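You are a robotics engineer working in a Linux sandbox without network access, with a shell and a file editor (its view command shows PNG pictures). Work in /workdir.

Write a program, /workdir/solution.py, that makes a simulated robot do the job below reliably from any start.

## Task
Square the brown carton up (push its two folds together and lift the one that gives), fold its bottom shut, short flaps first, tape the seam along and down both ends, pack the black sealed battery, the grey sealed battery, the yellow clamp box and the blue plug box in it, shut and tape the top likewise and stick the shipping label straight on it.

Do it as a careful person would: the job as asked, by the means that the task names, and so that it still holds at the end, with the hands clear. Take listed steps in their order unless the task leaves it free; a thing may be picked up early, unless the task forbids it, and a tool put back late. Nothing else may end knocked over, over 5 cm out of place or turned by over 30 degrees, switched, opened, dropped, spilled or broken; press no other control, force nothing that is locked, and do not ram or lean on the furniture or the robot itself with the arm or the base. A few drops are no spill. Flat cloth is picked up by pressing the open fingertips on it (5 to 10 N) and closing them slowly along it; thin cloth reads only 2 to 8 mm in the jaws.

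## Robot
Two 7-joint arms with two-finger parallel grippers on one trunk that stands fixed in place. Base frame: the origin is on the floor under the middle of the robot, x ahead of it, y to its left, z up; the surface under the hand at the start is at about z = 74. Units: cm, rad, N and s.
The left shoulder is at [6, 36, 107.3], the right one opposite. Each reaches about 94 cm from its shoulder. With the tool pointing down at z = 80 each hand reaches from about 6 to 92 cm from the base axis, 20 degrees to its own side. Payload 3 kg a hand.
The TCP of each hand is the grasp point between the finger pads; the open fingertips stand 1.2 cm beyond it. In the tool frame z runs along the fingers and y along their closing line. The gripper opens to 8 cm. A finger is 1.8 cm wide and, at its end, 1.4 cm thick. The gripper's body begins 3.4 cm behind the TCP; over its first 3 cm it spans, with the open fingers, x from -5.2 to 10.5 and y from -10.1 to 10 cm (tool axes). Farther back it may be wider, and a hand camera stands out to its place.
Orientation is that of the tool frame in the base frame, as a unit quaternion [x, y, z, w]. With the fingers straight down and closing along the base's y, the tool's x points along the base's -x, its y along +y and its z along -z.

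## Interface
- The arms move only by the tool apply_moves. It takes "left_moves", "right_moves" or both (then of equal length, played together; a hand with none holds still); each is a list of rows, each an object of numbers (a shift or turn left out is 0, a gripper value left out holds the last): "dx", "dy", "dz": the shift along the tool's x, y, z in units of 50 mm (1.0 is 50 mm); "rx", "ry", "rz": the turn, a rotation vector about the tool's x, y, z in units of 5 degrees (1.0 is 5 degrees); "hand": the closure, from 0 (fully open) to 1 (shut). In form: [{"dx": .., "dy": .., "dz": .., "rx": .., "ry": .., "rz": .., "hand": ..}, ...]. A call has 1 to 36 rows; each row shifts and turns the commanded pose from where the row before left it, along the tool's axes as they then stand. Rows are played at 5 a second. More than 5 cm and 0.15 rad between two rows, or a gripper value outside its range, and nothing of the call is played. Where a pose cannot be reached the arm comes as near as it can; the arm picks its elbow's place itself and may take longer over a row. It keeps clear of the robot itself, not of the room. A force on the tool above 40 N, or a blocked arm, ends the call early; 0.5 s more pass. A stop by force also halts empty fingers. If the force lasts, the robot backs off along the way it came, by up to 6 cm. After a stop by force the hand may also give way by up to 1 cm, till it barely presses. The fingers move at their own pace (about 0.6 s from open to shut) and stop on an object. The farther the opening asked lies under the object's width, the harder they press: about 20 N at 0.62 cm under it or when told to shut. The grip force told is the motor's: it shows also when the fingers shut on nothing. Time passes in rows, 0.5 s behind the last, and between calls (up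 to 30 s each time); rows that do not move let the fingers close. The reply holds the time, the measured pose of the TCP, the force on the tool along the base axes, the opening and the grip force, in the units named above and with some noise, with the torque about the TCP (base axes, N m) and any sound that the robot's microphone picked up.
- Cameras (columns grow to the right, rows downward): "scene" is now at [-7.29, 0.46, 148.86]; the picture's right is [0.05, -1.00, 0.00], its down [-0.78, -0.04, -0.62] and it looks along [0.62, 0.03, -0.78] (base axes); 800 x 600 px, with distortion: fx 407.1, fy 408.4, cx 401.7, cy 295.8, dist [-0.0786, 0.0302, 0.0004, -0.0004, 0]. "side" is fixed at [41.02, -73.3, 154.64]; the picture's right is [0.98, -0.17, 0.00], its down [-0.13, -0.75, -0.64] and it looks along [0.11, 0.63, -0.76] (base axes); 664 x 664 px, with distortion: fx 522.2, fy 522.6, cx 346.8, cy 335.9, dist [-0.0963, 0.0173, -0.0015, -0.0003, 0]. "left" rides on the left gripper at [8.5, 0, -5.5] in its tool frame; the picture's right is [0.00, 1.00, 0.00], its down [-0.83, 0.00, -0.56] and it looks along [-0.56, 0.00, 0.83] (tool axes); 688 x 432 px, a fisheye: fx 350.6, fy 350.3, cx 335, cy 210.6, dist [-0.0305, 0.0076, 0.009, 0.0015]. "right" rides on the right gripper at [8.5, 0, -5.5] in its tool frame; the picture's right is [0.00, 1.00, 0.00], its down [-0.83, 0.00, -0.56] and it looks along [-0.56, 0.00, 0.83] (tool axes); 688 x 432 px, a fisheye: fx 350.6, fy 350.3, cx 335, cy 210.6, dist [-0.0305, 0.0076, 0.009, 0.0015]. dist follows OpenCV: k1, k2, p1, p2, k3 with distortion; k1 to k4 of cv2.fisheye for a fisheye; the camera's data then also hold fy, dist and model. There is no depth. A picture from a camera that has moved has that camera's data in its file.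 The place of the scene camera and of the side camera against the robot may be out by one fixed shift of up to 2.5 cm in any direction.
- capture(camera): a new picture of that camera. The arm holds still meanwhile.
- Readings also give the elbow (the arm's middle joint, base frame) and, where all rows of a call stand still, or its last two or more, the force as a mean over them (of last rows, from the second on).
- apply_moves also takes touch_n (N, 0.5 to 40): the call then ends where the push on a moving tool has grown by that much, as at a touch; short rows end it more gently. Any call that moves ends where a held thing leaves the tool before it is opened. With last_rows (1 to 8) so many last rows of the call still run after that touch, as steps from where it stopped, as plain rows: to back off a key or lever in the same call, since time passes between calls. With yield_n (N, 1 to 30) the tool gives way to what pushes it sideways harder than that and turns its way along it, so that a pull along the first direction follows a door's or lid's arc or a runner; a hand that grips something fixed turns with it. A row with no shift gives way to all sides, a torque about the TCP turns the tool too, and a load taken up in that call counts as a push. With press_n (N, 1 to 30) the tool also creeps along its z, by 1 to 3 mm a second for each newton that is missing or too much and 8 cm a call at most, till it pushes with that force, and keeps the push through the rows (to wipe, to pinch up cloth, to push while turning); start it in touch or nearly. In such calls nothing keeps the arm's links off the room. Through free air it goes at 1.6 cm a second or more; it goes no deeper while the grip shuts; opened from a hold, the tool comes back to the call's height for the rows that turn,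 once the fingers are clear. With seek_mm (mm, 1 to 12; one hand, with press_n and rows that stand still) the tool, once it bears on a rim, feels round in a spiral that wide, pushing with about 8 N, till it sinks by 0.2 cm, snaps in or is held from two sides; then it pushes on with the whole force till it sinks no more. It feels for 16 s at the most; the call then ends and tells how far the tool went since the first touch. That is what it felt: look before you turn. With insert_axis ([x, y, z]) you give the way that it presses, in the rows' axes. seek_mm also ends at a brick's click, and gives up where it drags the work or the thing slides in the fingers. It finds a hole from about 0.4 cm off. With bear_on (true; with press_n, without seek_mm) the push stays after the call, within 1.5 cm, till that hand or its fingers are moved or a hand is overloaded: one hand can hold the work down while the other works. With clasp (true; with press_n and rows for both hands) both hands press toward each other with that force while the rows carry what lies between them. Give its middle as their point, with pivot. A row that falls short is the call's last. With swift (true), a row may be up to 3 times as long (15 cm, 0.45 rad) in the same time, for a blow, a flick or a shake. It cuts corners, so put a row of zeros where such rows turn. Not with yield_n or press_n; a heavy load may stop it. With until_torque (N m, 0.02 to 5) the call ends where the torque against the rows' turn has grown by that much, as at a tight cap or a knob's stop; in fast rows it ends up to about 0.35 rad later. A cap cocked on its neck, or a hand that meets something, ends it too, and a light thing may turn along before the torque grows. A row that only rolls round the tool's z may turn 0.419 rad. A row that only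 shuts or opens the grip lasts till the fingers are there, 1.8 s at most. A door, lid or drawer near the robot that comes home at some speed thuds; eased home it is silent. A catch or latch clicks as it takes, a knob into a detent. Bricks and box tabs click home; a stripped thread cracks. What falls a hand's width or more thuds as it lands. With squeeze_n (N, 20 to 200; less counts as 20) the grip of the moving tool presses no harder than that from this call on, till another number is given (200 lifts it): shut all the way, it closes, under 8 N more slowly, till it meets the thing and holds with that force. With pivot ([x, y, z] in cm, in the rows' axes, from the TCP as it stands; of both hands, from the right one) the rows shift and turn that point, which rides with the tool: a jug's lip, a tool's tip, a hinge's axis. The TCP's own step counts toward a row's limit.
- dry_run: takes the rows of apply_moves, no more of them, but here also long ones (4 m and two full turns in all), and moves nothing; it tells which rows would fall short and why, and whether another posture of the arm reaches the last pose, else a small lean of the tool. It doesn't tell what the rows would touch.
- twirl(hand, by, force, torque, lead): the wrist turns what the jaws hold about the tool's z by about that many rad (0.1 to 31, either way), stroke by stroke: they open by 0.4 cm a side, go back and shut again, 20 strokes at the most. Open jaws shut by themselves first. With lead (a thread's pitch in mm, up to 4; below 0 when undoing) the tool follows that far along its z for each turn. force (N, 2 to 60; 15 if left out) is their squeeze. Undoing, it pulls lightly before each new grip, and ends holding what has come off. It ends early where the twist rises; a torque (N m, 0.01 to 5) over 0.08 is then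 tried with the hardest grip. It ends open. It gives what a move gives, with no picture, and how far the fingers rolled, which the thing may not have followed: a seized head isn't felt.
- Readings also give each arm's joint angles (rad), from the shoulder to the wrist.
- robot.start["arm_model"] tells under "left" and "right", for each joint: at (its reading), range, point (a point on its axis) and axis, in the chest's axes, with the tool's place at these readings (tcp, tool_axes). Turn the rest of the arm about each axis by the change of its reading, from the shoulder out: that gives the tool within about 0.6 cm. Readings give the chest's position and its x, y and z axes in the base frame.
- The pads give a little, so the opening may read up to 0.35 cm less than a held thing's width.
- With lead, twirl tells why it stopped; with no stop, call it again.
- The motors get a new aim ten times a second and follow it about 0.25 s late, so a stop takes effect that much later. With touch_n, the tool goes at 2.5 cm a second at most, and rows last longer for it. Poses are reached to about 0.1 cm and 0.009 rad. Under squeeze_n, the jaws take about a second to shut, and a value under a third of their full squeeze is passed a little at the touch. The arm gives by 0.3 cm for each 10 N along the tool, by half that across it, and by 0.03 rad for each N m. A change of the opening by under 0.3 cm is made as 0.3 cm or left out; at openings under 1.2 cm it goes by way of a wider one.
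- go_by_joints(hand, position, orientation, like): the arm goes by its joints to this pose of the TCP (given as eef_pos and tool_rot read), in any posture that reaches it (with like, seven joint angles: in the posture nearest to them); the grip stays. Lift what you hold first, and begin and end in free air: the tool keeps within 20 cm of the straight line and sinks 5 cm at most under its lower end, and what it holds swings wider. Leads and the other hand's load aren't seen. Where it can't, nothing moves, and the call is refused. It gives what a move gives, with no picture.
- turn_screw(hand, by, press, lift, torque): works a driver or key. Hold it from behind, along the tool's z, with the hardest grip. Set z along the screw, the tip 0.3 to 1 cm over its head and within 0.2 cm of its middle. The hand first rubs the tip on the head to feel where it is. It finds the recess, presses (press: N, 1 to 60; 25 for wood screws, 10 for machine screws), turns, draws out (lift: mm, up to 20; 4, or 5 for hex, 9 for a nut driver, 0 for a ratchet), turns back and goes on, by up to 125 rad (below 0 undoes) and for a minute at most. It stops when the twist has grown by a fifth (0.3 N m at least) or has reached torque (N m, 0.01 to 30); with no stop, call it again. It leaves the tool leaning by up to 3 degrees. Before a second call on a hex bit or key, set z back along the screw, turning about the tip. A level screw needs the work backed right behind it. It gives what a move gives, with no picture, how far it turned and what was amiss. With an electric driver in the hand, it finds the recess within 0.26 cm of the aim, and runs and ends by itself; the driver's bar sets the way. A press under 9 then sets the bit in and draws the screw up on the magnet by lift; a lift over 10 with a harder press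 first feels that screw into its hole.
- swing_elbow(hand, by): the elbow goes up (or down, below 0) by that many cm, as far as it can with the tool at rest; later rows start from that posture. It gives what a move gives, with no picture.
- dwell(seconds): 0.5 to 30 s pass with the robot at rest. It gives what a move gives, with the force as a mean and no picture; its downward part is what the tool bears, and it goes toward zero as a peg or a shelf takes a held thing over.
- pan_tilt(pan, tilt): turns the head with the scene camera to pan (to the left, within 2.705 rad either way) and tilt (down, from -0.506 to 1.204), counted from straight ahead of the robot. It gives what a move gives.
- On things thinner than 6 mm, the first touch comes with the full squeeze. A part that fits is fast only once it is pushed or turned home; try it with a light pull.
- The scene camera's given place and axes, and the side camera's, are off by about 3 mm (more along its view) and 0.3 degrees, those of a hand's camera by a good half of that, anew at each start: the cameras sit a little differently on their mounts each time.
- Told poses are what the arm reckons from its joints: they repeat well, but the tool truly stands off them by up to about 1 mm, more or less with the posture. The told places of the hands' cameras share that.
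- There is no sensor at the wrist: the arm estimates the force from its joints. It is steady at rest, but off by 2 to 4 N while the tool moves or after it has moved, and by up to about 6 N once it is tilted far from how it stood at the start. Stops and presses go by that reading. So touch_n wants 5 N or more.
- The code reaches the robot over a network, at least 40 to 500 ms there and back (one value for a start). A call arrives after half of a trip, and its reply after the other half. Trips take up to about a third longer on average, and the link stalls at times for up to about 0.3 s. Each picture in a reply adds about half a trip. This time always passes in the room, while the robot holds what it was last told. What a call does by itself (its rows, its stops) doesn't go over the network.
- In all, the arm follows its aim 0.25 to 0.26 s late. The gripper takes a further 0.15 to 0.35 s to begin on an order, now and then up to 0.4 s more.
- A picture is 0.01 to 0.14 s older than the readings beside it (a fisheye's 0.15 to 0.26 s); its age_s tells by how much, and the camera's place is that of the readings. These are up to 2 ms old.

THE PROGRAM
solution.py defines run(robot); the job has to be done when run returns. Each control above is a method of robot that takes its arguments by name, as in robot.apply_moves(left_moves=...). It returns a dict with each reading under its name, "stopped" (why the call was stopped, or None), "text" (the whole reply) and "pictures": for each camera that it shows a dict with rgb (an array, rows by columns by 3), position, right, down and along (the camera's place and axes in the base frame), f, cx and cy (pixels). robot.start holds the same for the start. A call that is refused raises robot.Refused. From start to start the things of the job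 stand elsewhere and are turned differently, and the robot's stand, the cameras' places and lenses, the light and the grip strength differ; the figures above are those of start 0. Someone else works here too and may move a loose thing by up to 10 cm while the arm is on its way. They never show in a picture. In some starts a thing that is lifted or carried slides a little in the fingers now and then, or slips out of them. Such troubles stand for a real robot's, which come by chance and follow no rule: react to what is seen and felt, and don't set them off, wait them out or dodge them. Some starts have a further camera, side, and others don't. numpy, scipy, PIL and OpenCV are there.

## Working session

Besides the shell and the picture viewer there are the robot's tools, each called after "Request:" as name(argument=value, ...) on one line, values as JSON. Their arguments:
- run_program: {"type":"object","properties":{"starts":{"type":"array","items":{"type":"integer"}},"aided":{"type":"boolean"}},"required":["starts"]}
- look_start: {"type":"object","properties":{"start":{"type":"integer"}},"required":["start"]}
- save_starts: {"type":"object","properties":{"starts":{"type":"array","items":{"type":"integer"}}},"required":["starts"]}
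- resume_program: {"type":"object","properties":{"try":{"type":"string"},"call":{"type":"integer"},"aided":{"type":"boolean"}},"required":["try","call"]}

Start 0 reads:
time_s: 0.0
left_eef_pos: [48.56, 22.57, 109.46]
left_tool_rot: [0.0, 1.0, 0.0, 0.0]
left_force: [0.0, 0.0, 0.0]
left_wrist_torque: [0.0, 0.0, 0.0]
left_finger_gap: 8.0
left_finger_force: 0.1
left_joint angles: [0.164, -0.326, 0.131, 2.356, 0.047, 1.11, 0.267]
left_elbow: [3.5, 35.3, 139.9]
right_eef_pos: [61.15, -30.54, 102.09]
right_tool_rot: [0.0, 1.0, 0.0, 0.0]
right_force: [0.0, 0.0, 0.0]
right_wrist_torque: [0.0, 0.0, 0.0]
right_finger_gap: 8.0
right_finger_force: 0.1
right_joint angles: [0.087, 0.072, 0.01, 2.115, -0.002, 0.955, 0.099]
right_elbow: [16.41, -35.0, 138.19]
chest position: [0.0, -0.0, 107.31]
chest axes: [[1.0, 0.0, 0.0], [0.0, 1.0, 0.0], [0.0, 0.0, 1.0]]
head pan, tilt: [0.052, 0.897]
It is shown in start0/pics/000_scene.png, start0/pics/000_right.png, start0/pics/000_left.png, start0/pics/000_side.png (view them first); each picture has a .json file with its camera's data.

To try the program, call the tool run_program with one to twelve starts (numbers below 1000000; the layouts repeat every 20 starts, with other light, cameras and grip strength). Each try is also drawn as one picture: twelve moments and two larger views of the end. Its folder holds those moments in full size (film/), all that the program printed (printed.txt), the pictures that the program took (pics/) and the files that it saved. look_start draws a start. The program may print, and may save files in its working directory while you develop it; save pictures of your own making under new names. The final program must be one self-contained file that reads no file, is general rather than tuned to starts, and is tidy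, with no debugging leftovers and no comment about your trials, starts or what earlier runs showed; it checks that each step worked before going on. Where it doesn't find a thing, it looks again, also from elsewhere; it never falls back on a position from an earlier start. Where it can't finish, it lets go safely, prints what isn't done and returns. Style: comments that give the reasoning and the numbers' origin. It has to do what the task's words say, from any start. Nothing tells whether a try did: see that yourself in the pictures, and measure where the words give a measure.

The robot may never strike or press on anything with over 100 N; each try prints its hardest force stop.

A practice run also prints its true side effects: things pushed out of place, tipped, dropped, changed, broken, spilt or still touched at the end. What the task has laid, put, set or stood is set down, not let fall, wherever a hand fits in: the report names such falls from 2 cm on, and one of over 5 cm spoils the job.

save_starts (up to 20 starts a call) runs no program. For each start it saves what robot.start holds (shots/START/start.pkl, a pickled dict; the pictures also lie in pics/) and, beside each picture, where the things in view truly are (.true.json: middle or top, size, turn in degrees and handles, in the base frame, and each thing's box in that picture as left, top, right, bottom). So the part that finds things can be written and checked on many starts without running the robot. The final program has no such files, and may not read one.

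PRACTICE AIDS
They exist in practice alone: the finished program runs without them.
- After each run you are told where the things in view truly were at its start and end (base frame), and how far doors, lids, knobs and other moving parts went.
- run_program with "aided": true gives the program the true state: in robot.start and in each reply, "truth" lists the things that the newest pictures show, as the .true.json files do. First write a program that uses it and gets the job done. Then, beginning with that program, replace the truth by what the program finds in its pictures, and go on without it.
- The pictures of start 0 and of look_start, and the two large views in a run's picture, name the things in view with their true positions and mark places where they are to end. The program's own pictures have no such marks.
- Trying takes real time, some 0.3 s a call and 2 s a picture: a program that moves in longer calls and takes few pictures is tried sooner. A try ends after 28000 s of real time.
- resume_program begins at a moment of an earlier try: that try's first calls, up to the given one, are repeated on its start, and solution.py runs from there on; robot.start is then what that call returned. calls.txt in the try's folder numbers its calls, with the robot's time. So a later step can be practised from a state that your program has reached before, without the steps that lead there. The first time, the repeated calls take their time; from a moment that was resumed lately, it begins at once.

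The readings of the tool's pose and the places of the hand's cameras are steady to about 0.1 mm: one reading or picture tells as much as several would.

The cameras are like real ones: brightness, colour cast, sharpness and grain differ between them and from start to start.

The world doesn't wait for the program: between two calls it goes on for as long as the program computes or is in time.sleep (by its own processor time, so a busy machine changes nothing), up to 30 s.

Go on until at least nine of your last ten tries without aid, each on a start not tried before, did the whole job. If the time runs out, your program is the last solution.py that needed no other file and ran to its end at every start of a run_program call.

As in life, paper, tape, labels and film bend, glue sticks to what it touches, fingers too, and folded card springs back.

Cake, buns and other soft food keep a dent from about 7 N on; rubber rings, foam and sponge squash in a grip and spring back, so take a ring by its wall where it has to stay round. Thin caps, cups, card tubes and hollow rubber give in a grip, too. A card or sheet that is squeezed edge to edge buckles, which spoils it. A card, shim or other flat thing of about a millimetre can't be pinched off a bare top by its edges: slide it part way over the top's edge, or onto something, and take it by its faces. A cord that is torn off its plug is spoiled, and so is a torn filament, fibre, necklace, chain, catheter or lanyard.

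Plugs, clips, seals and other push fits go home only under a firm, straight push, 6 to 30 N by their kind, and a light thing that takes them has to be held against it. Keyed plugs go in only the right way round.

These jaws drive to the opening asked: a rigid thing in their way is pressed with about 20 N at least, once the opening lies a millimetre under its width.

```bash
cd /workdir; ls -laR . | head -50; nproc; free -g; python3 -V; pip list 2>/dev/null
```

```text
.:
total 16
drwxr-xr-x  4 agent agent 4096 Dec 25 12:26 .
drwxr-xr-x 22 root  root  4096 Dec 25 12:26 ..
drwxr-xr-x  2 agent agent 4096 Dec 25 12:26 pics
drwxr-xr-x  3 agent agent 4096 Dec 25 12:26 start0

./pics:
total 8
drwxr-xr-x 2 agent agent 4096 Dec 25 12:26 .
drwxr-xr-x 4 agent agent 4096 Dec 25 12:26 ..

./start0:
total 12
drwxr-xr-x 3 agent agent 4096 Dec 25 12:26 .
drwxr-xr-x 4 agent agent 4096 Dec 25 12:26 ..
drwxr-xr-x 2 agent agent 4096 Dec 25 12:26 pics

./start0/pics:
total 1964
drwxr-xr-x 2 agent agent   4096 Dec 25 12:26 .
drwxr-xr-x 3 agent agent   4096 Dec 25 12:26 ..
-rw-r--r-- 1 agent agent    270 Jan  1  1970 000_left.json
-rw-r--r-- 1 agent agent 396432 Jan  1  1970 000_left.png
-rw-r--r-- 1 agent agent    271 Jan  1  1970 000_right.json
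-rw-r--r-- 1 agent agent 328735 Jan  1  1970 000_right.png
-rw-r--r-- 1 agent agent    272 Jan  1  1970 000_scene.json
-rw-r--r-- 1 agent agent 576029 Jan  1  1970 000_scene.png
-rw-r--r-- 1 agent agent    276 Jan  1  1970 000_side.json
-rw-r--r-- 1 agent agent 679404 Jan  1  1970 000_side.png
2
               total        used        free      shared  buff/cache   available
Mem:               3           0           3           0           0           3
Swap:              0           0           0
Python 3.13.15
```

View /workdir/start0/pics/000_scene.png

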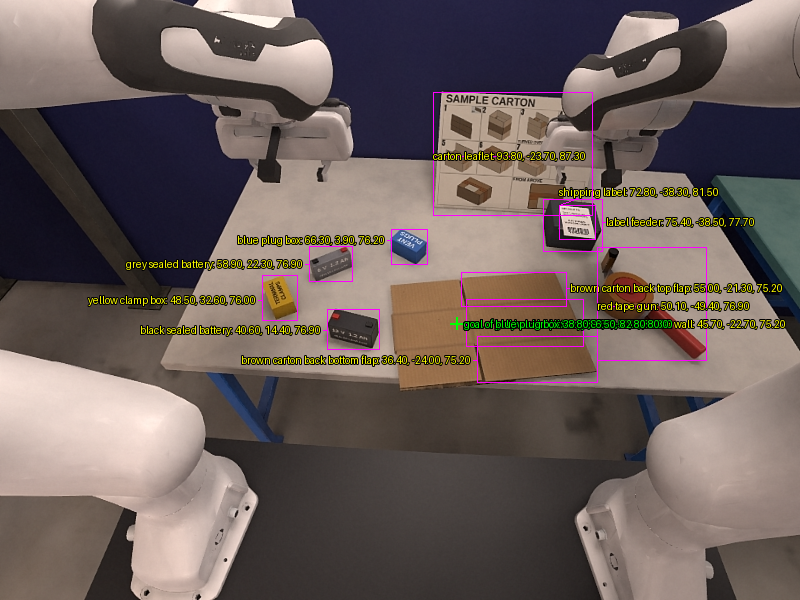

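View /workdir/start0/pics/000_side.png

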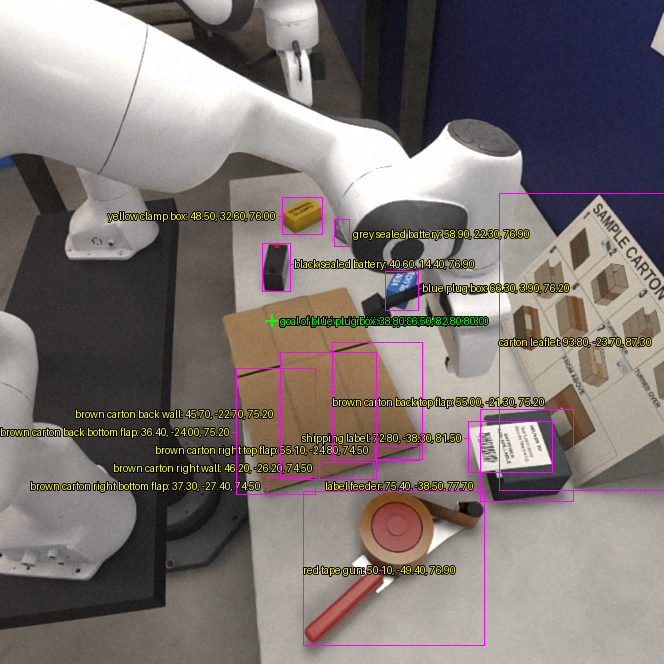

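View /workdir/start0/pics/000_left.png

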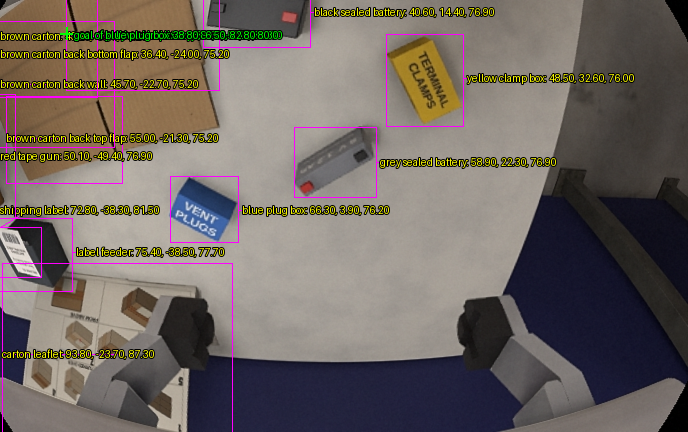

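View /workdir/start0/pics/000_right.png

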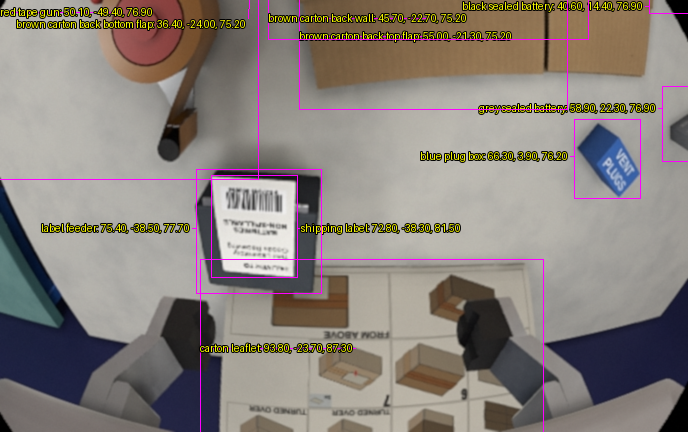

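Request:
save_starts(starts=[0,1,2,3,4,5,6,7,8,9,10,11,12,13,14,15,16,17,18,19])

```text
shots/0: start.pkl, pics/000_scene.true.json, pics/000_right.true.json, pics/000_left.true.json, pics/000_side.true.json
shots/1: start.pkl, pics/000_scene.true.json, pics/000_right.true.json, pics/000_left.true.json, pics/000_side.true.json
shots/2: start.pkl, pics/000_scene.true.json, pics/000_right.true.json, pics/000_left.true.json, pics/000_side.true.json
shots/3: start.pkl, pics/000_scene.true.json, pics/000_right.true.json, pics/000_left.true.json, pics/000_side.true.json
shots/4: start.pkl, pics/000_scene.true.json, pics/000_right.true.json, pics/000_left.true.json, pics/000_side.true.json
shots/5: start.pkl, pics/000_scene.true.json, pics/000_right.true.json, pics/000_left.true.json, pics/000_side.true.json
shots/6: start.pkl, pics/000_scene.true.json, pics/000_right.true.json, pics/000_left.true.json, pics/000_side.true.json
shots/7: start.pkl, pics/000_scene.true.json, pics/000_right.true.json, pics/000_left.true.json, pics/000_side.true.json
shots/8: start.pkl, pics/000_scene.true.json, pics/000_right.true.json, pics/000_left.true.json, pics/000_side.true.json
shots/9: start.pkl, pics/000_scene.true.json, pics/000_right.true.json, pics/000_left.true.json, pics/000_side.true.json
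shots/10: start.pkl, pics/000_scene.true.json, pics/000_right.true.json, pics/000_left.true.json, pics/000_side.true.json
shots/11: start.pkl, pics/000_scene.true.json, pics/000_right.true.json, pics/000_left.true.json, pics/000_side.true.json
shots/12: start.pkl, pics/000_scene.true.json, pics/000_right.true.json, pics/000_left.true.json, pics/000_side.true.json
shots/13: start.pkl, pics/000_scene.true.json, pics/000_right.true.json, pics/000_left.true.json, pics/000_side.true.json
shots/14: start.pkl, pics/000_scene.true.json, pics/000_right.true.json, pics/000_left.true.json, pics/000_side.true.json
shots/15: start.pkl, pics/000_scene.true.json, pics/000_right.true.json, pics/000_left.true.json, pics/000_side.true.json
shots/16: start.pkl, pics/000_scene.true.json, pics/000_right.true.json, pics/000_left.true.json, pics/000_side.true.json
shots/17: start.pkl, pics/000_scene.true.json, pics/000_right.true.json, pics/000_left.true.json, pics/000_side.true.json
shots/18: start.pkl, pics/000_scene.true.json, pics/000_right.true.json, pics/000_left.true.json, pics/000_side.true.json
shots/19: start.pkl, pics/000_scene.true.json, pics/000_right.true.json, pics/000_left.true.json, pics/000_side.true.json
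```

```bash
cd /workdir; cat start0/pics/*.json; python3 -c "import numpy, scipy, cv2, PIL; print(numpy.__version__, scipy.__version__, cv2.__version__, PIL.__version__)"; python3 -c "import matplotlib; print(matplotlib.__version__)"; python3 -c "import mujoco"
```

```text
{"position": [40.02, 22.56, 114.95], "right": [-0.0004, 1.0, -0.0013], "down": [0.8268, 0.0011, 0.5625], "along": [0.5625, -0.0009, -0.8268], "f": 350.6, "cx": 335.0, "cy": 210.6, "fy": 350.3, "dist": [-0.0305, 0.0076, 0.009, 0.0015], "model": "fisheye", "age_s": 0.178}{"position": [52.73, -30.52, 107.59], "right": [-0.0008, 1.0, -0.0012], "down": [0.8267, 0.0013, 0.5626], "along": [0.5626, -0.0005, -0.8267], "f": 350.6, "cx": 335.0, "cy": 210.6, "fy": 350.3, "dist": [-0.0305, 0.0076, 0.009, 0.0015], "model": "fisheye", "age_s": 0.164}{"position": [-7.29, 0.46, 148.86], "right": [0.0515, -0.9987, 0.0], "down": [-0.781, -0.0403, -0.6232], "along": [0.6224, 0.0321, -0.782], "f": 407.1, "cx": 401.7, "cy": 295.8, "fy": 408.4, "dist": [-0.0786, 0.0302, 0.0004, -0.0004, 0], "model": "radial", "age_s": 0.019}{"position": [41.02, -73.3, 154.64], "right": [0.9846, -0.1747, 0.0], "down": [-0.1336, -0.7526, -0.6448], "along": [0.1127, 0.6349, -0.7643], "f": 522.2, "cx": 346.8, "cy": 335.9, "fy": 522.6, "dist": [-0.0963, 0.0173, -0.0015, -0.0003, 0], "model": "radial", "age_s": 0.111}2.3.5 1.16.1 4.12.0 12.3.0Traceback (most recent call last):
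  File "<string>", line 1, in <module>
    import matplotlib; print(matplotlib.__version__)
    ^^^^^^^^^^^^^^^^^
ModuleNotFoundError: No module named 'matplotlib'
```

```bash
cd /workdir; cat shots/0/pics/000_scene.true.json | python3 -m json.tool --compact | sed 's/},{/},\n{/g'; python3 -c "
import pickle
s=pickle.load(open('shots/0/start.pkl','rb'))
for k,v in s.items():
    if k=='pictures':
        for c,p in v.items(): print(c,{a:(b.shape if hasattr(b,'shape') else b) for a,b in p.items()})
    else: print(k,v)
"
```

```text
{"time_s":0.0,"things":[{"name":"brown carton","centre":[43.2,-5.8,74.2],"size":[24.0,10.1,0.4],"yaw":-82.0,"tilt":0,"foot_top_z":[74.0,74.3]},
{"name":"black sealed battery","centre":[40.6,14.4,76.9],"size":[9.7,4.3,5.8],"yaw":77.0,"tilt":0,"foot_top_z":[74.0,79.8],"box":[327,309,379,349]},
{"name":"brown carton inside","top":[38.8,-6.5,82.8],"size":[22.8,15.8],"yaw":-82.0},
{"name":"grey sealed battery","centre":[58.9,22.3,76.9],"size":[9.7,2.5,5.8],"yaw":-57.0,"tilt":0,"foot_top_z":[74.0,79.8],"box":[309,246,352,281]},
{"name":"yellow clamp box","centre":[48.5,32.6,76.0],"size":[8.5,5.0,4.0],"yaw":30.0,"tilt":0,"foot_top_z":[74.0,78.0],"box":[262,275,297,320]},
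{"name":"blue plug box","centre":[66.3,3.9,76.2],"size":[8.0,4.5,4.5],"yaw":57.0,"tilt":0,"foot_top_z":[74.0,78.5],"box":[391,229,427,264]},
{"name":"shipping label","centre":[72.8,-38.3,81.5],"size":[7.6,11.4,0.0],"yaw":-95.0,"tilt":0,"foot_top_z":[81.4,81.6],"box":[559,205,595,239]},
{"name":"brown carton right top flap","centre":[55.1,-24.8,74.5],"handles":[[58.5,-24.3,74.5]],"moves":"turns","axis":[0.14,-0.99,0.03],"pivot":[50.8,-25.5,74.5],"now":-0.0,"shut_open":[90.0,0.0]},
{"name":"brown carton back top flap","centre":[55.0,-21.3,75.2],"handles":[[58.4,-20.8,75.2]],"moves":"turns","axis":[-0.14,0.99,0.0],"pivot":[50.7,-21.9,75.2],"now":0.0,"shut_open":[90.0,0.0],"box":[461,272,566,306]},
{"name":"label feeder","centre":[75.4,-38.5,77.7],"size":[12.0,11.8,7.5],"yaw":-95.0,"tilt":0,"foot_top_z":[74.0,81.5],"box":[543,199,602,251]},
{"name":"brown carton right wall","centre":[46.2,-26.2,74.5],"moves":"turns","axis":[-0.99,-0.14,0.0],"pivot":[44.9,-17.7,74.3],"now":2.0,"shut_open":[90.0,0.0]},
{"name":"red tape gun","centre":[50.1,-49.4,76.9],"size":[30.7,12.5,5.8],"yaw":31.0,"tilt":0,"foot_top_z":[74.0,79.8],"handles":[[43.0,-55.8,76.9]],"box":[597,247,706,360]},
{"name":"brown carton back wall","centre":[45.7,-22.7,75.2],"moves":"turns","axis":[-0.99,-0.14,0.0],"pivot":[47.4,-34.5,75.0],"now":178.0,"shut_open":[90.0,0.0],"box":[466,299,583,346]},
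{"name":"brown carton right bottom flap","centre":[37.3,-27.4,74.5],"handles":[[33.4,-25.2,74.4]],"moves":"turns","axis":[-0.14,0.99,-0.03],"pivot":[41.5,-26.8,74.5],"now":-0.0,"shut_open":[90.0,0.0]},
{"name":"brown carton back bottom flap","centre":[36.4,-24.0,75.2],"handles":[[33.5,-28.4,75.2]],"moves":"turns","axis":[0.14,-0.99,0.0],"pivot":[40.7,-23.4,75.2],"now":0.0,"shut_open":[90.0,0.0],"box":[477,336,597,382]},
{"name":"carton leaflet","centre":[93.8,-23.7,87.3],"size":[42.0,19.3,26.5],"yaw":-91.0,"tilt":0,"foot_top_z":[74.0,100.5],"box":[433,92,592,215]}]}
stopped None
text time_s: 0.0
left_eef_pos: [48.56, 22.57, 109.46]
left_tool_rot: [0.0, 1.0, 0.0, 0.0]
left_force: [0.0, 0.0, 0.0]
left_wrist_torque: [0.0, 0.0, 0.0]
left_finger_gap: 8.0
left_finger_force: 0.1
left_joint angles: [0.164, -0.326, 0.131, 2.356, 0.047, 1.11, 0.267]
left_elbow: [3.5, 35.3, 139.9]
right_eef_pos: [61.15, -30.54, 102.09]
right_tool_rot: [0.0, 1.0, 0.0, 0.0]
right_force: [0.0, 0.0, 0.0]
right_wrist_torque: [0.0, 0.0, 0.0]
right_finger_gap: 8.0
right_finger_force: 0.1
right_joint angles: [0.087, 0.072, 0.01, 2.115, -0.002, 0.955, 0.099]
right_elbow: [16.41, -35.0, 138.19]
chest position: [0.0, -0.0, 107.31]
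chest axes: [[1.0, 0.0, 0.0], [0.0, 1.0, 0.0], [0.0, 0.0, 1.0]]
head pan, tilt: [0.052, 0.897]
time_s 0.0
left_eef_pos [48.56, 22.57, 109.46]
left_tool_rot [0.0, 1.0, 0.0, 0.0]
left_force [0.0, 0.0, 0.0]
left_wrist_torque [0.0, 0.0, 0.0]
left_finger_gap 8.0
left_finger_force 0.1
left_joint angles [0.164, -0.326, 0.131, 2.356, 0.047, 1.11, 0.267]
left_elbow [3.5, 35.3, 139.9]
right_eef_pos [61.15, -30.54, 102.09]
right_tool_rot [0.0, 1.0, 0.0, 0.0]
right_force [0.0, 0.0, 0.0]
right_wrist_torque [0.0, 0.0, 0.0]
right_finger_gap 8.0
right_finger_force 0.1
right_joint angles [0.087, 0.072, 0.01, 2.115, -0.002, 0.955, 0.099]
right_elbow [16.41, -35.0, 138.19]
chest position [0.0, -0.0, 107.31]
chest axes [[1.0, 0.0, 0.0], [0.0, 1.0, 0.0], [0.0, 0.0, 1.0]]
head pan, tilt [0.052, 0.897]
scene {'position': (3,), 'right': (3,), 'down': (3,), 'along': (3,), 'f': 407.1, 'cx': 401.7, 'cy': 295.8, 'fy': 408.4, 'dist': (5,), 'model': 'radial', 'age_s': 0.019, 'rgb': (600, 800, 3)}
right {'position': (3,), 'right': (3,), 'down': (3,), 'along': (3,), 'f': 350.6, 'cx': 335.0, 'cy': 210.6, 'fy': 350.3, 'dist': (4,), 'model': 'fisheye', 'age_s': 0.164, 'rgb': (432, 688, 3)}
left {'position': (3,), 'right': (3,), 'down': (3,), 'along': (3,), 'f': 350.6, 'cx': 335.0, 'cy': 210.6, 'fy': 350.3, 'dist': (4,), 'model': 'fisheye', 'age_s': 0.178, 'rgb': (432, 688, 3)}
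side {'position': (3,), 'right': (3,), 'down': (3,), 'along': (3,), 'f': 522.2, 'cx': 346.8, 'cy': 335.9, 'fy': 522.6, 'dist': (5,), 'model': 'radial', 'age_s': 0.111, 'rgb': (664, 664, 3)}
arm_model {'left': {'at': [0.16354, -0.3269, 0.13142, 2.35602, 0.04695, 1.11003, 0.26738], 'range': [[-2.86234, 2.86234], [-1.72788, 1.72788], [-2.86234, 2.86234], [0.10472, 3.03687], [-2.86234, 2.86234], [-0.57596, 3.12414], [-3.64774, 2.07694]], 'point': [[6.0, 36.0, 0.0], [6.0, 36.0, 0.0], [-4.01, 37.65, 29.93], [3.45, 35.32, 32.55], [40.06, 24.9, 22.87], [40.06, 24.9, 22.87], [48.55, 22.57, 12.18]], 'axis': [[0.0, 0.0, -1.0], [0.1629, 0.9866, 0.0], [0.3169, -0.0523, -0.947], [0.2839, 0.9579, 0.0421], [-0.8641, 0.2366, 0.4443], [0.2641, 0.9645, 0.0], [-0.0003, 0.0001, 1.0]], 'slides': [False, False, False, False, False, False, False], 'tcp': [48.56, 22.57, 2.18], 'tool_axes': [[-1.0, -0.0002, -0.0003], [-0.0002, 1.0, -0.0001], [0.0003, -0.0001, -1.0]]}, 'right': {'at': [0.08779, 0.07191, 0.01082, 2.11482, -0.00087, 0.95452, 0.09896], 'range': [[-2.86234, 2.86234], [-1.72788, 1.72788], [-2.86234, 2.86234], [0.10472, 3.03687], [-2.86234, 2.86234], [-0.57596, 3.12414], [-3.64774, 2.07694]], 'point': [[6.0, -36.0, 0.0], [6.0, -36.0, 0.0], [8.26, -35.8, 31.52], [16.45, -34.99, 30.93], [52.38, -31.42, 15.48], [52.38, -31.42, 15.48], [61.15, -30.55, 4.78]], 'axis': [[0.0, 0.0, 1.0], [-0.0877, 0.9961, 0.0], [0.0715, 0.0063, 0.9974], [-0.0985, 0.9951, 0.0008], [0.8123, 0.0809, -0.5776], [-0.099, 0.9951, 0.0001], [0.0005, 0.0001, -1.0]], 'slides': [False, False, False, False, False, False, False], 'tcp': [61.15, -30.55, -5.22], 'tool_axes': [[-1.0, -0.0003, -0.0005], [-0.0003, 1.0, 0.0001], [0.0005, 0.0001, -1.0]]}}
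```

View /workdir/shots/0/pics/000_scene.png

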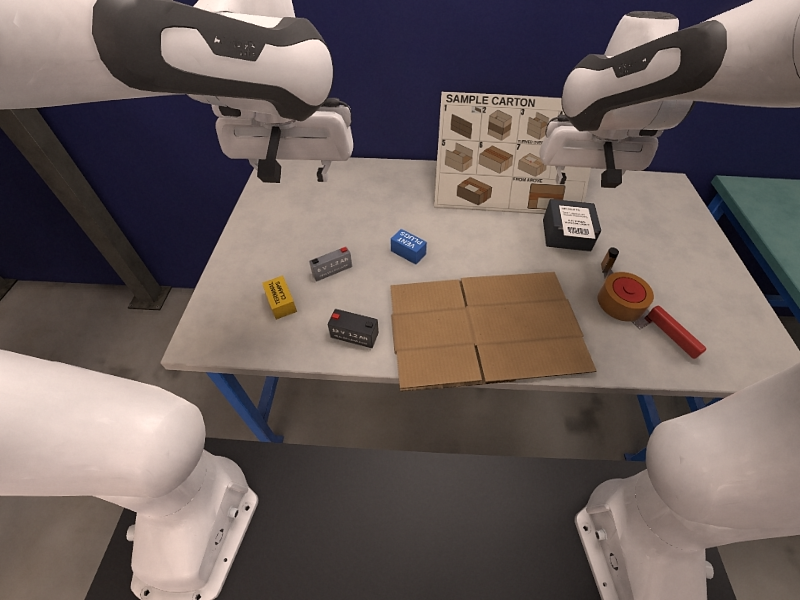

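```bash
cd /workdir; mkdir -p v; cat > mont.py <<'E'
import sys, cv2, numpy as np
def mont(files, out, cols=3, w=None, crop=None):
    ims=[]
    for f in files:
        im=cv2.imread(f)
        if crop: im=im[crop[1]:crop[3],crop[0]:crop[2]]
        if w: im=cv2.resize(im,(w,int(im.shape[0]*w/im.shape[1])),interpolation=cv2.INTER_AREA if w<im.shape[1] else cv2.INTER_CUBIC)
        im=im.copy()
        cv2.putText(im,f[-28:],(3,14),0,0.45,(0,255,255),1)
        ims.append(im)
    H=max(i.shape[0] for i in ims); W=max(i.shape[1] for i in ims)
    rows=(len(ims)+cols-1)//cols
    M=np.zeros((rows*H,cols*W,3),np.uint8)
    for k,i in enumerate(ims):
        M[k//cols*H:k//cols*H+i.shape[0],k%cols*W:k%cols*W+i.shape[1]]=i
    cv2.imwrite(out,M)
if __name__=='__main__':
    mont(sys.argv[4:],sys.argv[1],int(sys.argv[2]),int(sys.argv[3]) or None)
E
python3 -c "
from mont import *
mont([f'shots/{i}/pics/000_scene.png' for i in range(20)],'v/all.png',4,480,(100,60,800,460))
"
python3 -c "
import json
for i in range(20):
    T={}
    for c in ['scene','left','right','side']:
        try:
            for t in json.load(open(f'shots/{i}/pics/000_{c}.true.json'))['things']: T[t['name']]=t
        except Exception as e: print('no',c)
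    print(i,' | '.join(f\"{n.split()[0][:3]+n.split()[1][:3]} {T[n]['centre']} {T[n].get('yaw')}\" for n in ['brown carton','black sealed battery','grey sealed battery','yellow clamp box','blue plug box','shipping label','red tape gun','carton leaflet'] if n in T))
    print('   ',T['brown carton']['size'],T['brown carton inside'], T['red tape gun']['size'],T['red tape gun']['handles'])
"
```

```text
0 brocar [43.2, -5.8, 74.2] -82.0 | blasea [40.6, 14.4, 76.9] 77.0 | gresea [58.9, 22.3, 76.9] -57.0 | yelcla [48.5, 32.6, 76.0] 30.0 | bluplu [66.3, 3.9, 76.2] 57.0 | shilab [72.8, -38.3, 81.5] -95.0 | redtap [50.1, -49.4, 76.9] 31.0 | carlea [93.8, -23.7, 87.3] -91.0
    [24.0, 10.1, 0.4] {'name': 'brown carton inside', 'top': [38.8, -6.5, 82.8], 'size': [22.8, 15.8], 'yaw': -82.0} [30.7, 12.5, 5.8] [[43.0, -55.8, 76.9]]
1 brocar [43.1, 8.4, 74.2] -83.0 | blasea [45.0, 26.8, 76.9] -179.0 | gresea [37.6, 39.5, 76.9] 81.0 | yelcla [63.9, 15.5, 76.0] 167.0 | bluplu [64.9, 40.4, 76.2] 139.0 | shilab [63.0, -34.0, 81.5] -91.0 | redtap [39.4, -34.7, 76.9] 34.0 | carlea [83.1, 4.3, 87.3] -83.0
    [24.0, 10.1, 0.4] {'name': 'brown carton inside', 'top': [38.7, 7.8, 82.8], 'size': [22.8, 15.8], 'yaw': -83.0} [30.7, 12.5, 5.8] [[32.6, -41.4, 76.9]]
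2 brocar [44.3, 8.2, 74.2] -74.0 | blasea [48.5, 29.0, 76.9] -165.0 | gresea [35.0, 41.9, 76.9] -62.0 | yelcla [44.9, 40.9, 76.0] 171.0 | bluplu [59.9, 32.0, 76.2] 115.0 | shilab [67.0, -28.1, 81.5] -86.0 | carlea [87.6, 2.9, 87.3] -91.0Traceback (most recent call last):
  File "<string>", line 10, in <module>
    print('   ',T['brown carton']['size'],T['brown carton inside'], T['red tape gun']['size'],T['red tape gun']['handles'])
                                                                    ~^^^^^^^^^^^^^^^^
KeyError: 'red tape gun'
```

View /workdir/v/all.png

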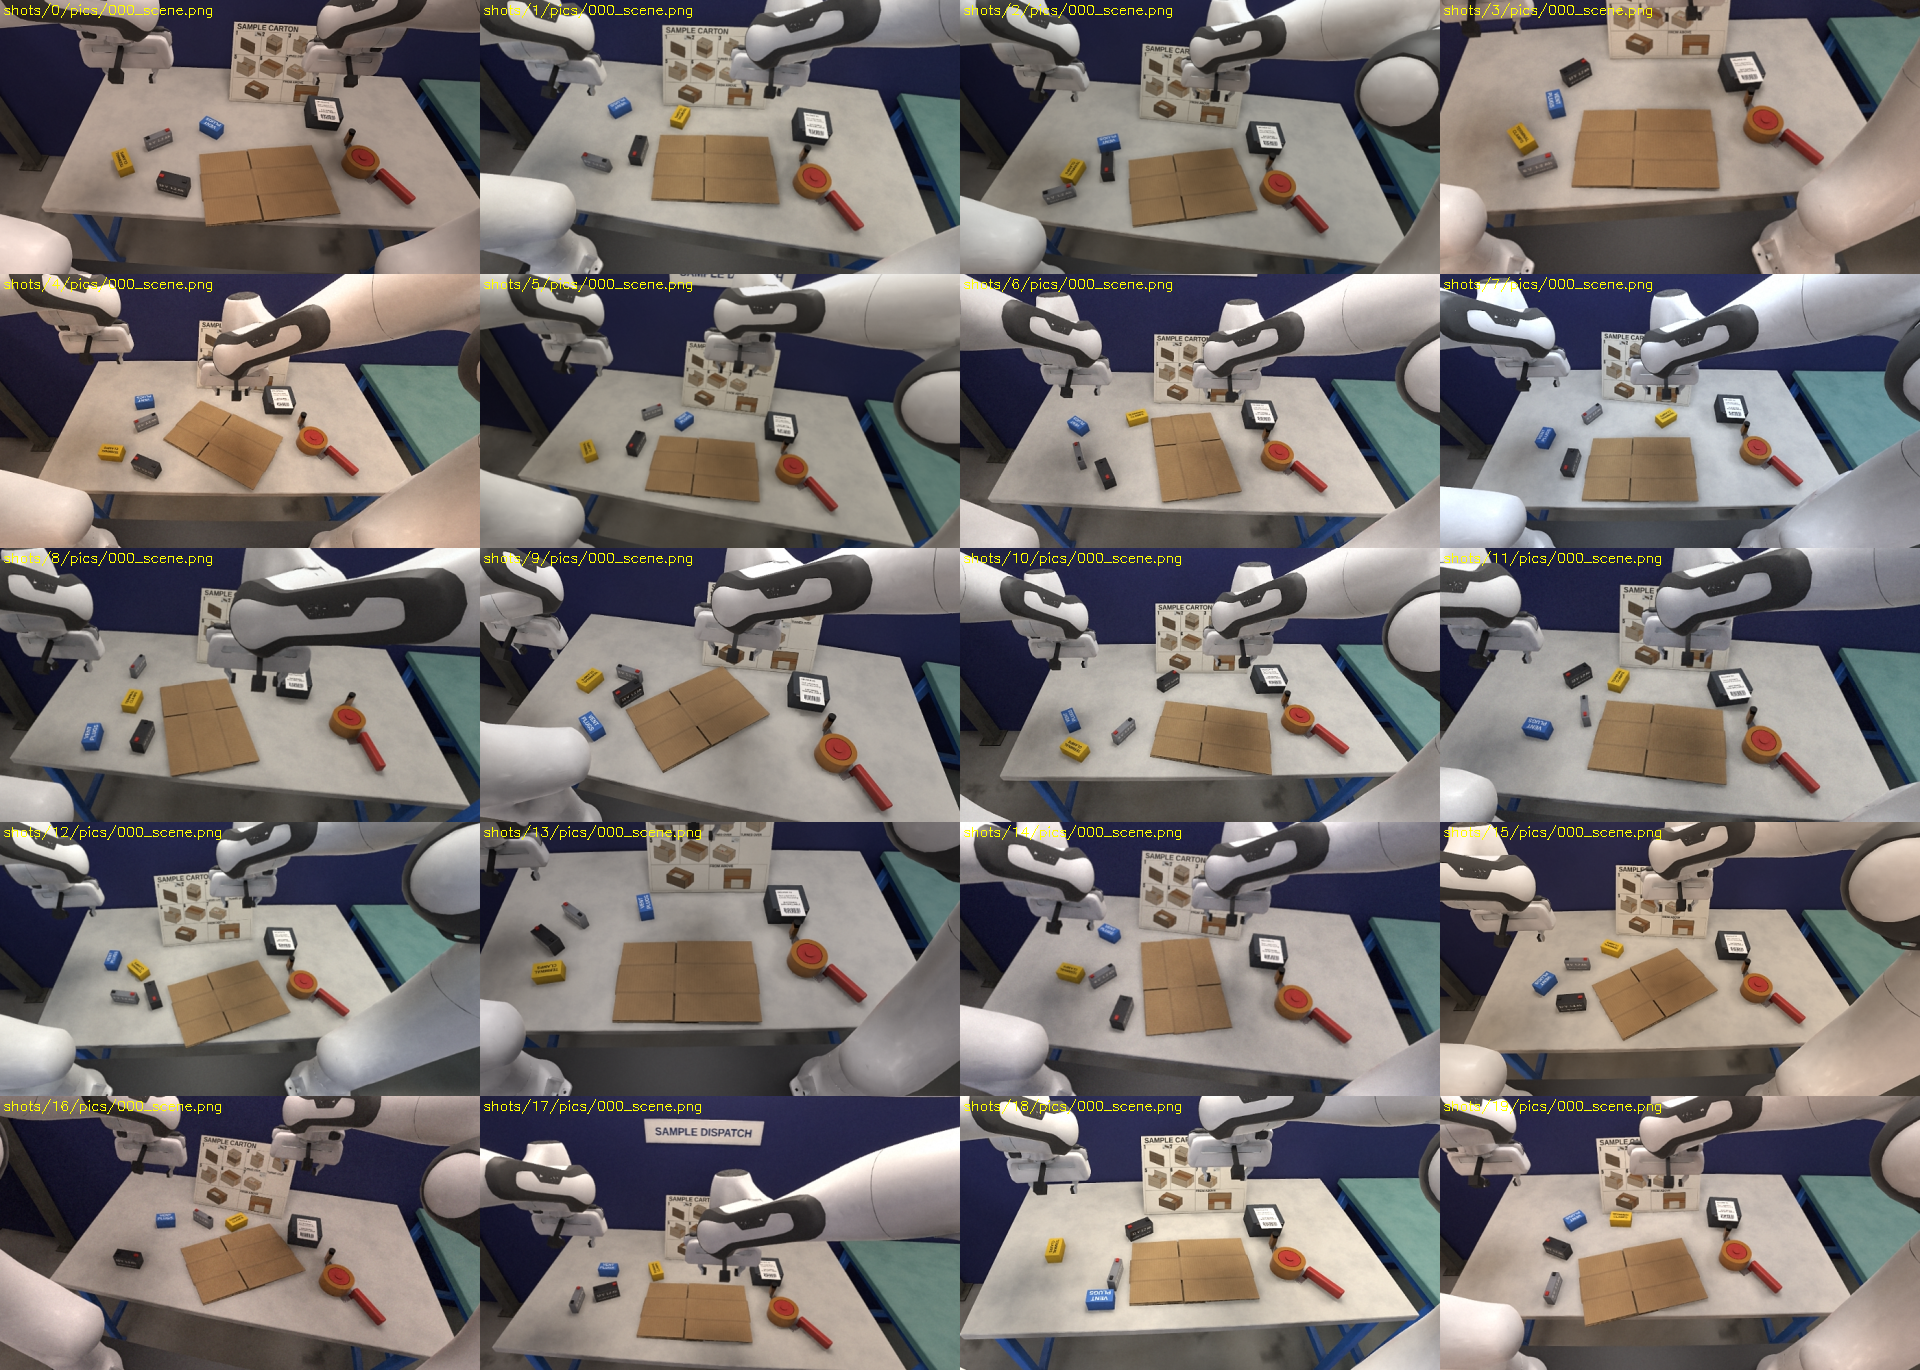

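```bash
cd /workdir; python3 -c "
import json,pickle
for i in range(20):
    T={}
    for c in ['scene','left','right','side']:
        try:
            for t in json.load(open(f'shots/{i}/pics/000_{c}.true.json'))['things']: T[t['name']]=t
        except Exception as e: print('no',c)
    print(i,' | '.join(f\"{n.split()[0][:3]+n.split()[1][:3]} {T[n]['centre'][:2]} {T[n].get('yaw')}\" for n in ['brown carton','black sealed battery','grey sealed battery','yellow clamp box','blue plug box','shipping label','red tape gun','carton leaflet'] if n in T))
    s=pickle.load(open(f'shots/{i}/start.pkl','rb'))
    print('    ',T['brown carton']['size'],T['brown carton']['foot_top_z'],s['chest position'],s['left_eef_pos'],s['right_eef_pos'],s['pictures']['scene']['position'],s['pictures']['scene']['f'],s['pictures']['scene']['rgb'].shape, s['pictures']['left']['rgb'].shape,s['pictures']['left']['f'],s['pictures']['left'].get('model'), s['pictures']['side']['position'], s['head pan, tilt'])
print(set(T))
"
```

```text
0 brocar [43.2, -5.8] -82.0 | blasea [40.6, 14.4] 77.0 | gresea [58.9, 22.3] -57.0 | yelcla [48.5, 32.6] 30.0 | bluplu [66.3, 3.9] 57.0 | shilab [72.8, -38.3] -95.0 | redtap [50.1, -49.4] 31.0 | carlea [93.8, -23.7] -91.0
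     [24.0, 10.1, 0.4] [74.0, 74.3] [0.0, -0.0, 107.31] [48.56, 22.57, 109.46] [61.15, -30.54, 102.09] [ -7.29   0.46 148.86] 407.1 (600, 800, 3) (432, 688, 3) 350.6 fisheye [ 41.02 -73.3  154.64] [0.052, 0.897]
1 brocar [43.1, 8.4] -83.0 | blasea [45.0, 26.8] -179.0 | gresea [37.6, 39.5] 81.0 | yelcla [63.9, 15.5] 167.0 | bluplu [64.9, 40.4] 139.0 | shilab [63.0, -34.0] -91.0 | redtap [39.4, -34.7] 34.0 | carlea [83.1, 4.3] -83.0
     [24.0, 10.1, 0.4] [74.0, 74.3] [-0.02, 0.01, 107.29] [44.05, 40.78, 102.38] [53.97, -10.58, 100.99] [ -7.87   1.49 148.33] 375.2 (600, 800, 3) (432, 688, 3) 350.6 fisheye [ 65.13  54.41 167.46] [0.173, 0.958]
2 brocar [44.3, 8.2] -74.0 | blasea [48.5, 29.0] -165.0 | gresea [35.0, 41.9] -62.0 | yelcla [44.9, 40.9] 171.0 | bluplu [59.9, 32.0] 115.0 | shilab [67.0, -28.1] -86.0 | carlea [87.6, 2.9] -91.0
     [24.0, 10.1, 0.4] [74.0, 74.3] [0.02, -0.0, 107.31] [52.66, 40.82, 102.75] [63.13, -4.36, 99.72] [ -7.18   1.22 149.09] 372.6 (600, 800, 3) (432, 688, 3) 350.6 fisheye [ 36.71 -89.84 165.46] [0.131, 0.874]
3 brocar [39.1, 5.9] -95.0 | blasea [68.8, 19.3] -55.0 | gresea [32.9, 28.0] -74.0 | yelcla [42.6, 33.9] -144.0 | bluplu [55.4, 25.1] -166.0 | shilab [61.1, -36.6] -86.0 | carlea [85.9, -13.5] -93.0
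     [24.0, 10.1, 0.4] [74.0, 74.3] [0.01, 0.01, 107.32] [51.6, 30.75, 106.38] [62.4, -14.39, 100.21] [ -8.37  -0.56 147.71] 431.4 (600, 800, 3) (432, 688, 3) 350.6 fisheye [ 18.46 -71.66 139.51] [-0.07, 1.031]
4 brocar [53.6, 3.1] -123.0 | blasea [34.7, 24.1] 66.0 | gresea [55.6, 27.8] 121.0 | yelcla [40.6, 38.6] 85.0 | bluplu [68.1, 30.8] 101.0 | shilab [65.6, -29.2] -90.0
     [24.0, 10.1, 0.4] [74.0, 74.3] [0.0, -0.01, 107.3] [54.08, 34.37, 107.6] [48.19, -5.53, 100.08] [ -7.35   0.16 148.78] 335.7 (600, 800, 3) (432, 688, 3) 350.6 fisheye [  9.99  70.81 144.21] [0.017, 0.908]
5 brocar [49.0, 13.3] -86.0 | blasea [53.5, 33.4] 175.0 | gresea [73.4, 32.6] -49.0 | yelcla [46.4, 51.3] 40.0 | bluplu [70.5, 16.9] -33.0 | shilab [70.5, -25.0] -90.0 | carlea [92.9, 0.0] -90.0
     [24.0, 10.1, 0.4] [74.0, 74.3] [0.01, 0.02, 107.3] [51.78, 44.62, 110.11] [60.46, -1.57, 110.18] [ -6.87   1.86 149.66] 345.3 (600, 800, 3) (432, 688, 3) 350.6 fisheye [ -4.3   66.23 143.07] [0.194, 0.815]
6 blasea [41.8, 24.7] -150.0 | gresea [49.1, 36.1] 26.0 | yelcla [71.0, 17.2] -66.0 | bluplu [64.8, 41.3] 56.0 | shilab [70.5, -35.0] -90.0Traceback (most recent call last):
  File "<string>", line 11, in <module>
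    print('    ',T['brown carton']['size'],T['brown carton']['foot_top_z'],s['chest position'],s['left_eef_pos'],s['right_eef_pos'],s['pictures']['scene']['position'],s['pictures']['scene']['f'],s['pictures']['scene']['rgb'].shape, s['pictures']['left']['rgb'].shape,s['pictures']['left']['f'],s['pictures']['left'].get('model'), s['pictures']['side']['position'], s['head pan, tilt'])
                 ~^^^^^^^^^^^^^^^^
KeyError: 'brown carton'
```

```bash
cd /workdir; python3 -c "
import json,pickle
for i in range(20):
    T={}
    for c in ['scene','left','right','side']:
        try:
            for t in json.load(open(f'shots/{i}/pics/000_{c}.true.json'))['things']: T[t['name']]=t
        except Exception as e: print('no',c)
    print(i,' | '.join(f\"{n.split()[0][:3]+n.split()[-1][:3]} {T[n].get('centre',T[n].get('top'))[:2]} {T[n].get('yaw')}\" for n in ['brown carton','brown carton inside','brown carton back wall','black sealed battery','grey sealed battery','yellow clamp box','blue plug box','label feeder','red tape gun','carton leaflet'] if n in T))
    s=pickle.load(open(f'shots/{i}/start.pkl','rb'))
    print('    ',T['black sealed battery']['foot_top_z'],s['pictures']['scene']['f'], s['head pan, tilt'], list(s['pictures']))
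print(set(T))
"
```

```text
0 brocar [43.2, -5.8] -82.0 | broins [38.8, -6.5] -82.0 | browal [45.7, -22.7] None | blabat [40.6, 14.4] 77.0 | grebat [58.9, 22.3] -57.0 | yelbox [48.5, 32.6] 30.0 | blubox [66.3, 3.9] 57.0 | labfee [75.4, -38.5] -95.0 | redgun [50.1, -49.4] 31.0 | carlea [93.8, -23.7] -91.0
     [74.0, 79.8] 407.1 [0.052, 0.897] ['scene', 'right', 'left', 'side']
1 brocar [43.1, 8.4] -83.0 | broins [38.7, 7.8] -83.0 | browal [45.1, -8.5] None | blabat [45.0, 26.8] -179.0 | grebat [37.6, 39.5] 81.0 | yelbox [63.9, 15.5] 167.0 | blubox [64.9, 40.4] 139.0 | labfee [65.6, -34.0] -91.0 | redgun [39.4, -34.7] 34.0 | carlea [83.1, 4.3] -83.0
     [74.0, 79.8] 375.2 [0.173, 0.958] ['scene', 'right', 'left', 'side']
2 brocar [44.3, 8.2] -74.0 | broins [40.0, 7.0] -74.0 | browal [48.9, -8.1] None | blabat [48.5, 29.0] -165.0 | grebat [35.0, 41.9] -62.0 | yelbox [44.9, 40.9] 171.0 | blubox [59.9, 32.0] 115.0 | labfee [69.6, -27.9] -86.0 | carlea [87.6, 2.9] -91.0
     [74.0, 79.8] 372.6 [0.131, 0.874] ['scene', 'right', 'left', 'side']
3 brocar [39.1, 5.9] -95.0 | broins [34.7, 6.2] -95.0 | browal [37.7, -11.1] None | blabat [68.8, 19.3] -55.0 | grebat [32.9, 28.0] -74.0 | yelbox [42.6, 33.9] -144.0 | blubox [55.4, 25.1] -166.0 | labfee [63.7, -36.4] -86.0 | carlea [85.9, -13.5] -93.0
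     [74.0, 79.8] 431.4 [-0.07, 1.031] ['scene', 'right', 'left', 'side']
4 brocar [53.6, 3.1] -123.0 | broins [49.9, 5.5] -123.0 | browal [44.5, -11.2] None | blabat [34.7, 24.1] 66.0 | grebat [55.6, 27.8] 121.0 | yelbox [40.6, 38.6] 85.0 | blubox [68.1, 30.8] 101.0
     [74.0, 79.8] 335.7 [0.017, 0.908] ['scene', 'right', 'left', 'side']
5 brocar [49.0, 13.3] -86.0 | broins [44.5, 13.0] -86.0 | browal [50.1, -3.6] None | blabat [53.5, 33.4] 175.0 | grebat [73.4, 32.6] -49.0 | yelbox [46.4, 51.3] 40.0 | blubox [70.5, 16.9] -33.0 | labfee [73.1, -25.0] -90.0 | carlea [92.9, 0.0] -90.0
     [74.0, 79.8] 345.3 [0.194, 0.815] ['scene', 'right', 'left', 'side']
6 broins [62.5, 0.5] -169.0 | browal [46.6, -7.1] None | blabat [41.8, 24.7] -150.0 | grebat [49.1, 36.1] 26.0 | yelbox [71.0, 17.2] -66.0 | blubox [64.8, 41.3] 56.0
     [74.0, 79.8] 357.3 [0.045, 0.834] ['scene', 'right', 'left', 'side']
7 brocar [36.7, 10.8] -91.0 | broins [32.2, 10.8] -91.0 | browal [36.5, -6.2] None | blabat [37.2, 28.5] 174.0 | grebat [62.3, 24.0] 141.0 | yelbox [60.2, -8.7] 127.0 | blubox [49.2, 41.7] -10.0
     [74.0, 79.8] 324.6 [-0.002, 0.906] ['scene', 'right', 'left', 'side']
8 broins [65.8, 16.6] -162.0 | browal [51.0, 7.1] None | blabat [48.1, 28.0] 173.0 | grebat [83.5, 40.0] 170.0 | yelbox [64.0, 36.5] -4.0 | blubox [46.2, 44.4] 9.0
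     [74.0, 79.8] 419.7 [0.12, 0.805] ['scene', 'right', 'left', 'side']
9 brocar [44.5, 19.1] -46.0 | broins [41.3, 16.0] -46.0 | browal [56.3, 6.8] None | blabat [51.8, 37.5] 144.0 | grebat [60.7, 40.3] -100.0 | yelbox [55.1, 53.7] 160.0 | blubox [36.1, 44.1] -127.0 | labfee [64.9, -23.1] -90.0
     [74.0, 79.8] 411.2 [0.227, 0.897] ['scene', 'right', 'left', 'side']
10 brocar [54.7, -9.1] -102.0 | broins [50.3, -8.2] -102.0 | browal [51.3, -25.8] None | blabat [80.1, -1.5] -48.0 | grebat [52.9, 14.6] 143.0 | yelbox [45.4, 30.9] 62.0 | blubox [58.5, 35.5] 30.0
     [74.0, 79.8] 378.2 [-0.007, 0.813] ['scene', 'right', 'left', 'side']
11 brocar [43.7, 6.8] -93.0 | broins [39.2, 7.0] -93.0 | browal [42.9, -10.2] None | blabat [67.1, 30.3] 137.0 | grebat [50.6, 23.6] -164.0 | yelbox [66.5, 14.9] -17.0 | blubox [42.3, 37.5] 81.0
     [74.0, 79.8] 407.7 [0.082, 0.873] ['scene', 'right', 'left', 'side']
12 brocar [35.6, -3.0] -73.0 | broins [31.3, -4.3] -73.0 | browal [40.5, -19.3] None | blabat [39.5, 16.8] -160.0 | grebat [39.0, 27.5] -99.0 | yelbox [52.6, 24.3] 46.0 | blubox [58.2, 36.1] -6.0 | labfee [65.3, -37.8] -93.0 | redgun [39.6, -44.1] 36.0 | carlea [78.8, -4.7] -85.0
     [74.0, 79.8] 327.8 [-0.037, 0.935] ['scene', 'right', 'left', 'side']
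13 brocar [36.8, 6.6] -91.0 | broins [32.3, 6.7] -91.0 | browal [36.4, -10.4] None | blabat [50.5, 41.9] 51.0 | grebat [60.7, 35.0] 50.0 | yelbox [38.6, 38.9] 98.0 | blubox [64.2, 11.9] 13.0 | labfee [63.1, -35.0] -90.0 | carlea [82.9, -10.0] -90.0
     [74.0, 79.8] 429.5 [-0.012, 1.033] ['scene', 'right', 'left', 'side']
14 brocar [42.2, 1.2] 13.0 | broins [43.2, -3.1] 13.0 | browal [58.7, 5.0] None | blabat [33.6, 20.4] 173.0 | grebat [47.4, 30.7] 138.0 | yelbox [47.8, 43.0] 80.0 | blubox [69.7, 34.4] -115.0 | labfee [65.2, -27.7] -91.0
     [74.0, 79.8] 390.6 [0.129, 0.906] ['scene', 'right', 'left', 'side']
15 brocar [46.3, 2.1] -61.0 | broins [42.4, 0.0] -61.0 | browal [54.5, -12.7] None | blabat [42.8, 24.6] -86.0 | grebat [62.0, 25.5] -92.0 | yelbox [71.5, 12.0] 63.0 | blubox [52.3, 36.7] 149.0
     [74.0, 79.8] 357.8 [-0.021, 0.88] ['scene', 'right', 'left', 'side']
16 brocar [51.6, 8.9] -57.0 | broins [47.8, 6.5] -57.0 | browal [60.8, -5.4] None | blabat [45.4, 43.0] -89.0 | grebat [73.4, 20.7] 62.0 | yelbox [75.2, 6.4] -44.0 | blubox [69.4, 36.3] -73.0 | labfee [73.9, -21.8] -90.0 | redgun [49.5, -35.6] 35.0 | carlea [94.6, 7.1] -94.0
     [74.0, 79.8] 369.7 [0.227, 0.864] ['scene', 'right', 'left', 'side']
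17 brocar [58.0, 8.5] -90.0 | broins [53.5, 8.5] -90.0 | browal [58.0, -8.5] None | blabat [62.9, 36.3] -64.0 | grebat [57.7, 46.6] 5.0 | yelbox [77.5, 18.4] 23.0 | blubox [76.4, 39.7] -89.0 | redgun [54.5, -35.6] 35.0
     [74.0, 79.8] 368.1 [0.065, 0.672] ['scene', 'right', 'left', 'side']
18 brocar [58.0, -1.5] -90.0 | broins [53.5, -1.5] -90.0 | browal [58.0, -18.5] None | blabat [76.7, 7.6] 119.0 | grebat [54.9, 14.9] -11.0 | yelbox [67.5, 37.4] -178.0 | blubox [45.4, 18.7] 90.0
     [74.0, 79.8] 423.8 [-0.033, 0.819] ['scene', 'right', 'left', 'side']
19 brocar [38.3, 12.3] -77.0 | broins [33.9, 11.2] -77.0 | browal [42.2, -4.3] None | blabat [52.1, 34.6] 65.0 | grebat [34.8, 32.5] 175.0 | yelbox [68.0, 11.7] -94.0 | blubox [67.2, 30.7] 131.0 | carlea [83.7, -0.4] -87.0
     [74.0, 79.8] 367.2 [-0.007, 0.906] ['scene', 'right', 'left', 'side']
{'shipping label', 'brown carton right bottom flap', 'brown carton left top flap', 'blue plug box', 'brown carton right top flap', 'grey sealed battery', 'brown carton', 'brown carton back top flap', 'brown carton inside', 'brown carton front top flap', 'black sealed battery', 'carton leaflet', 'brown carton back wall', 'brown carton back bottom flap', 'yellow clamp box', 'brown carton right wall'}
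```

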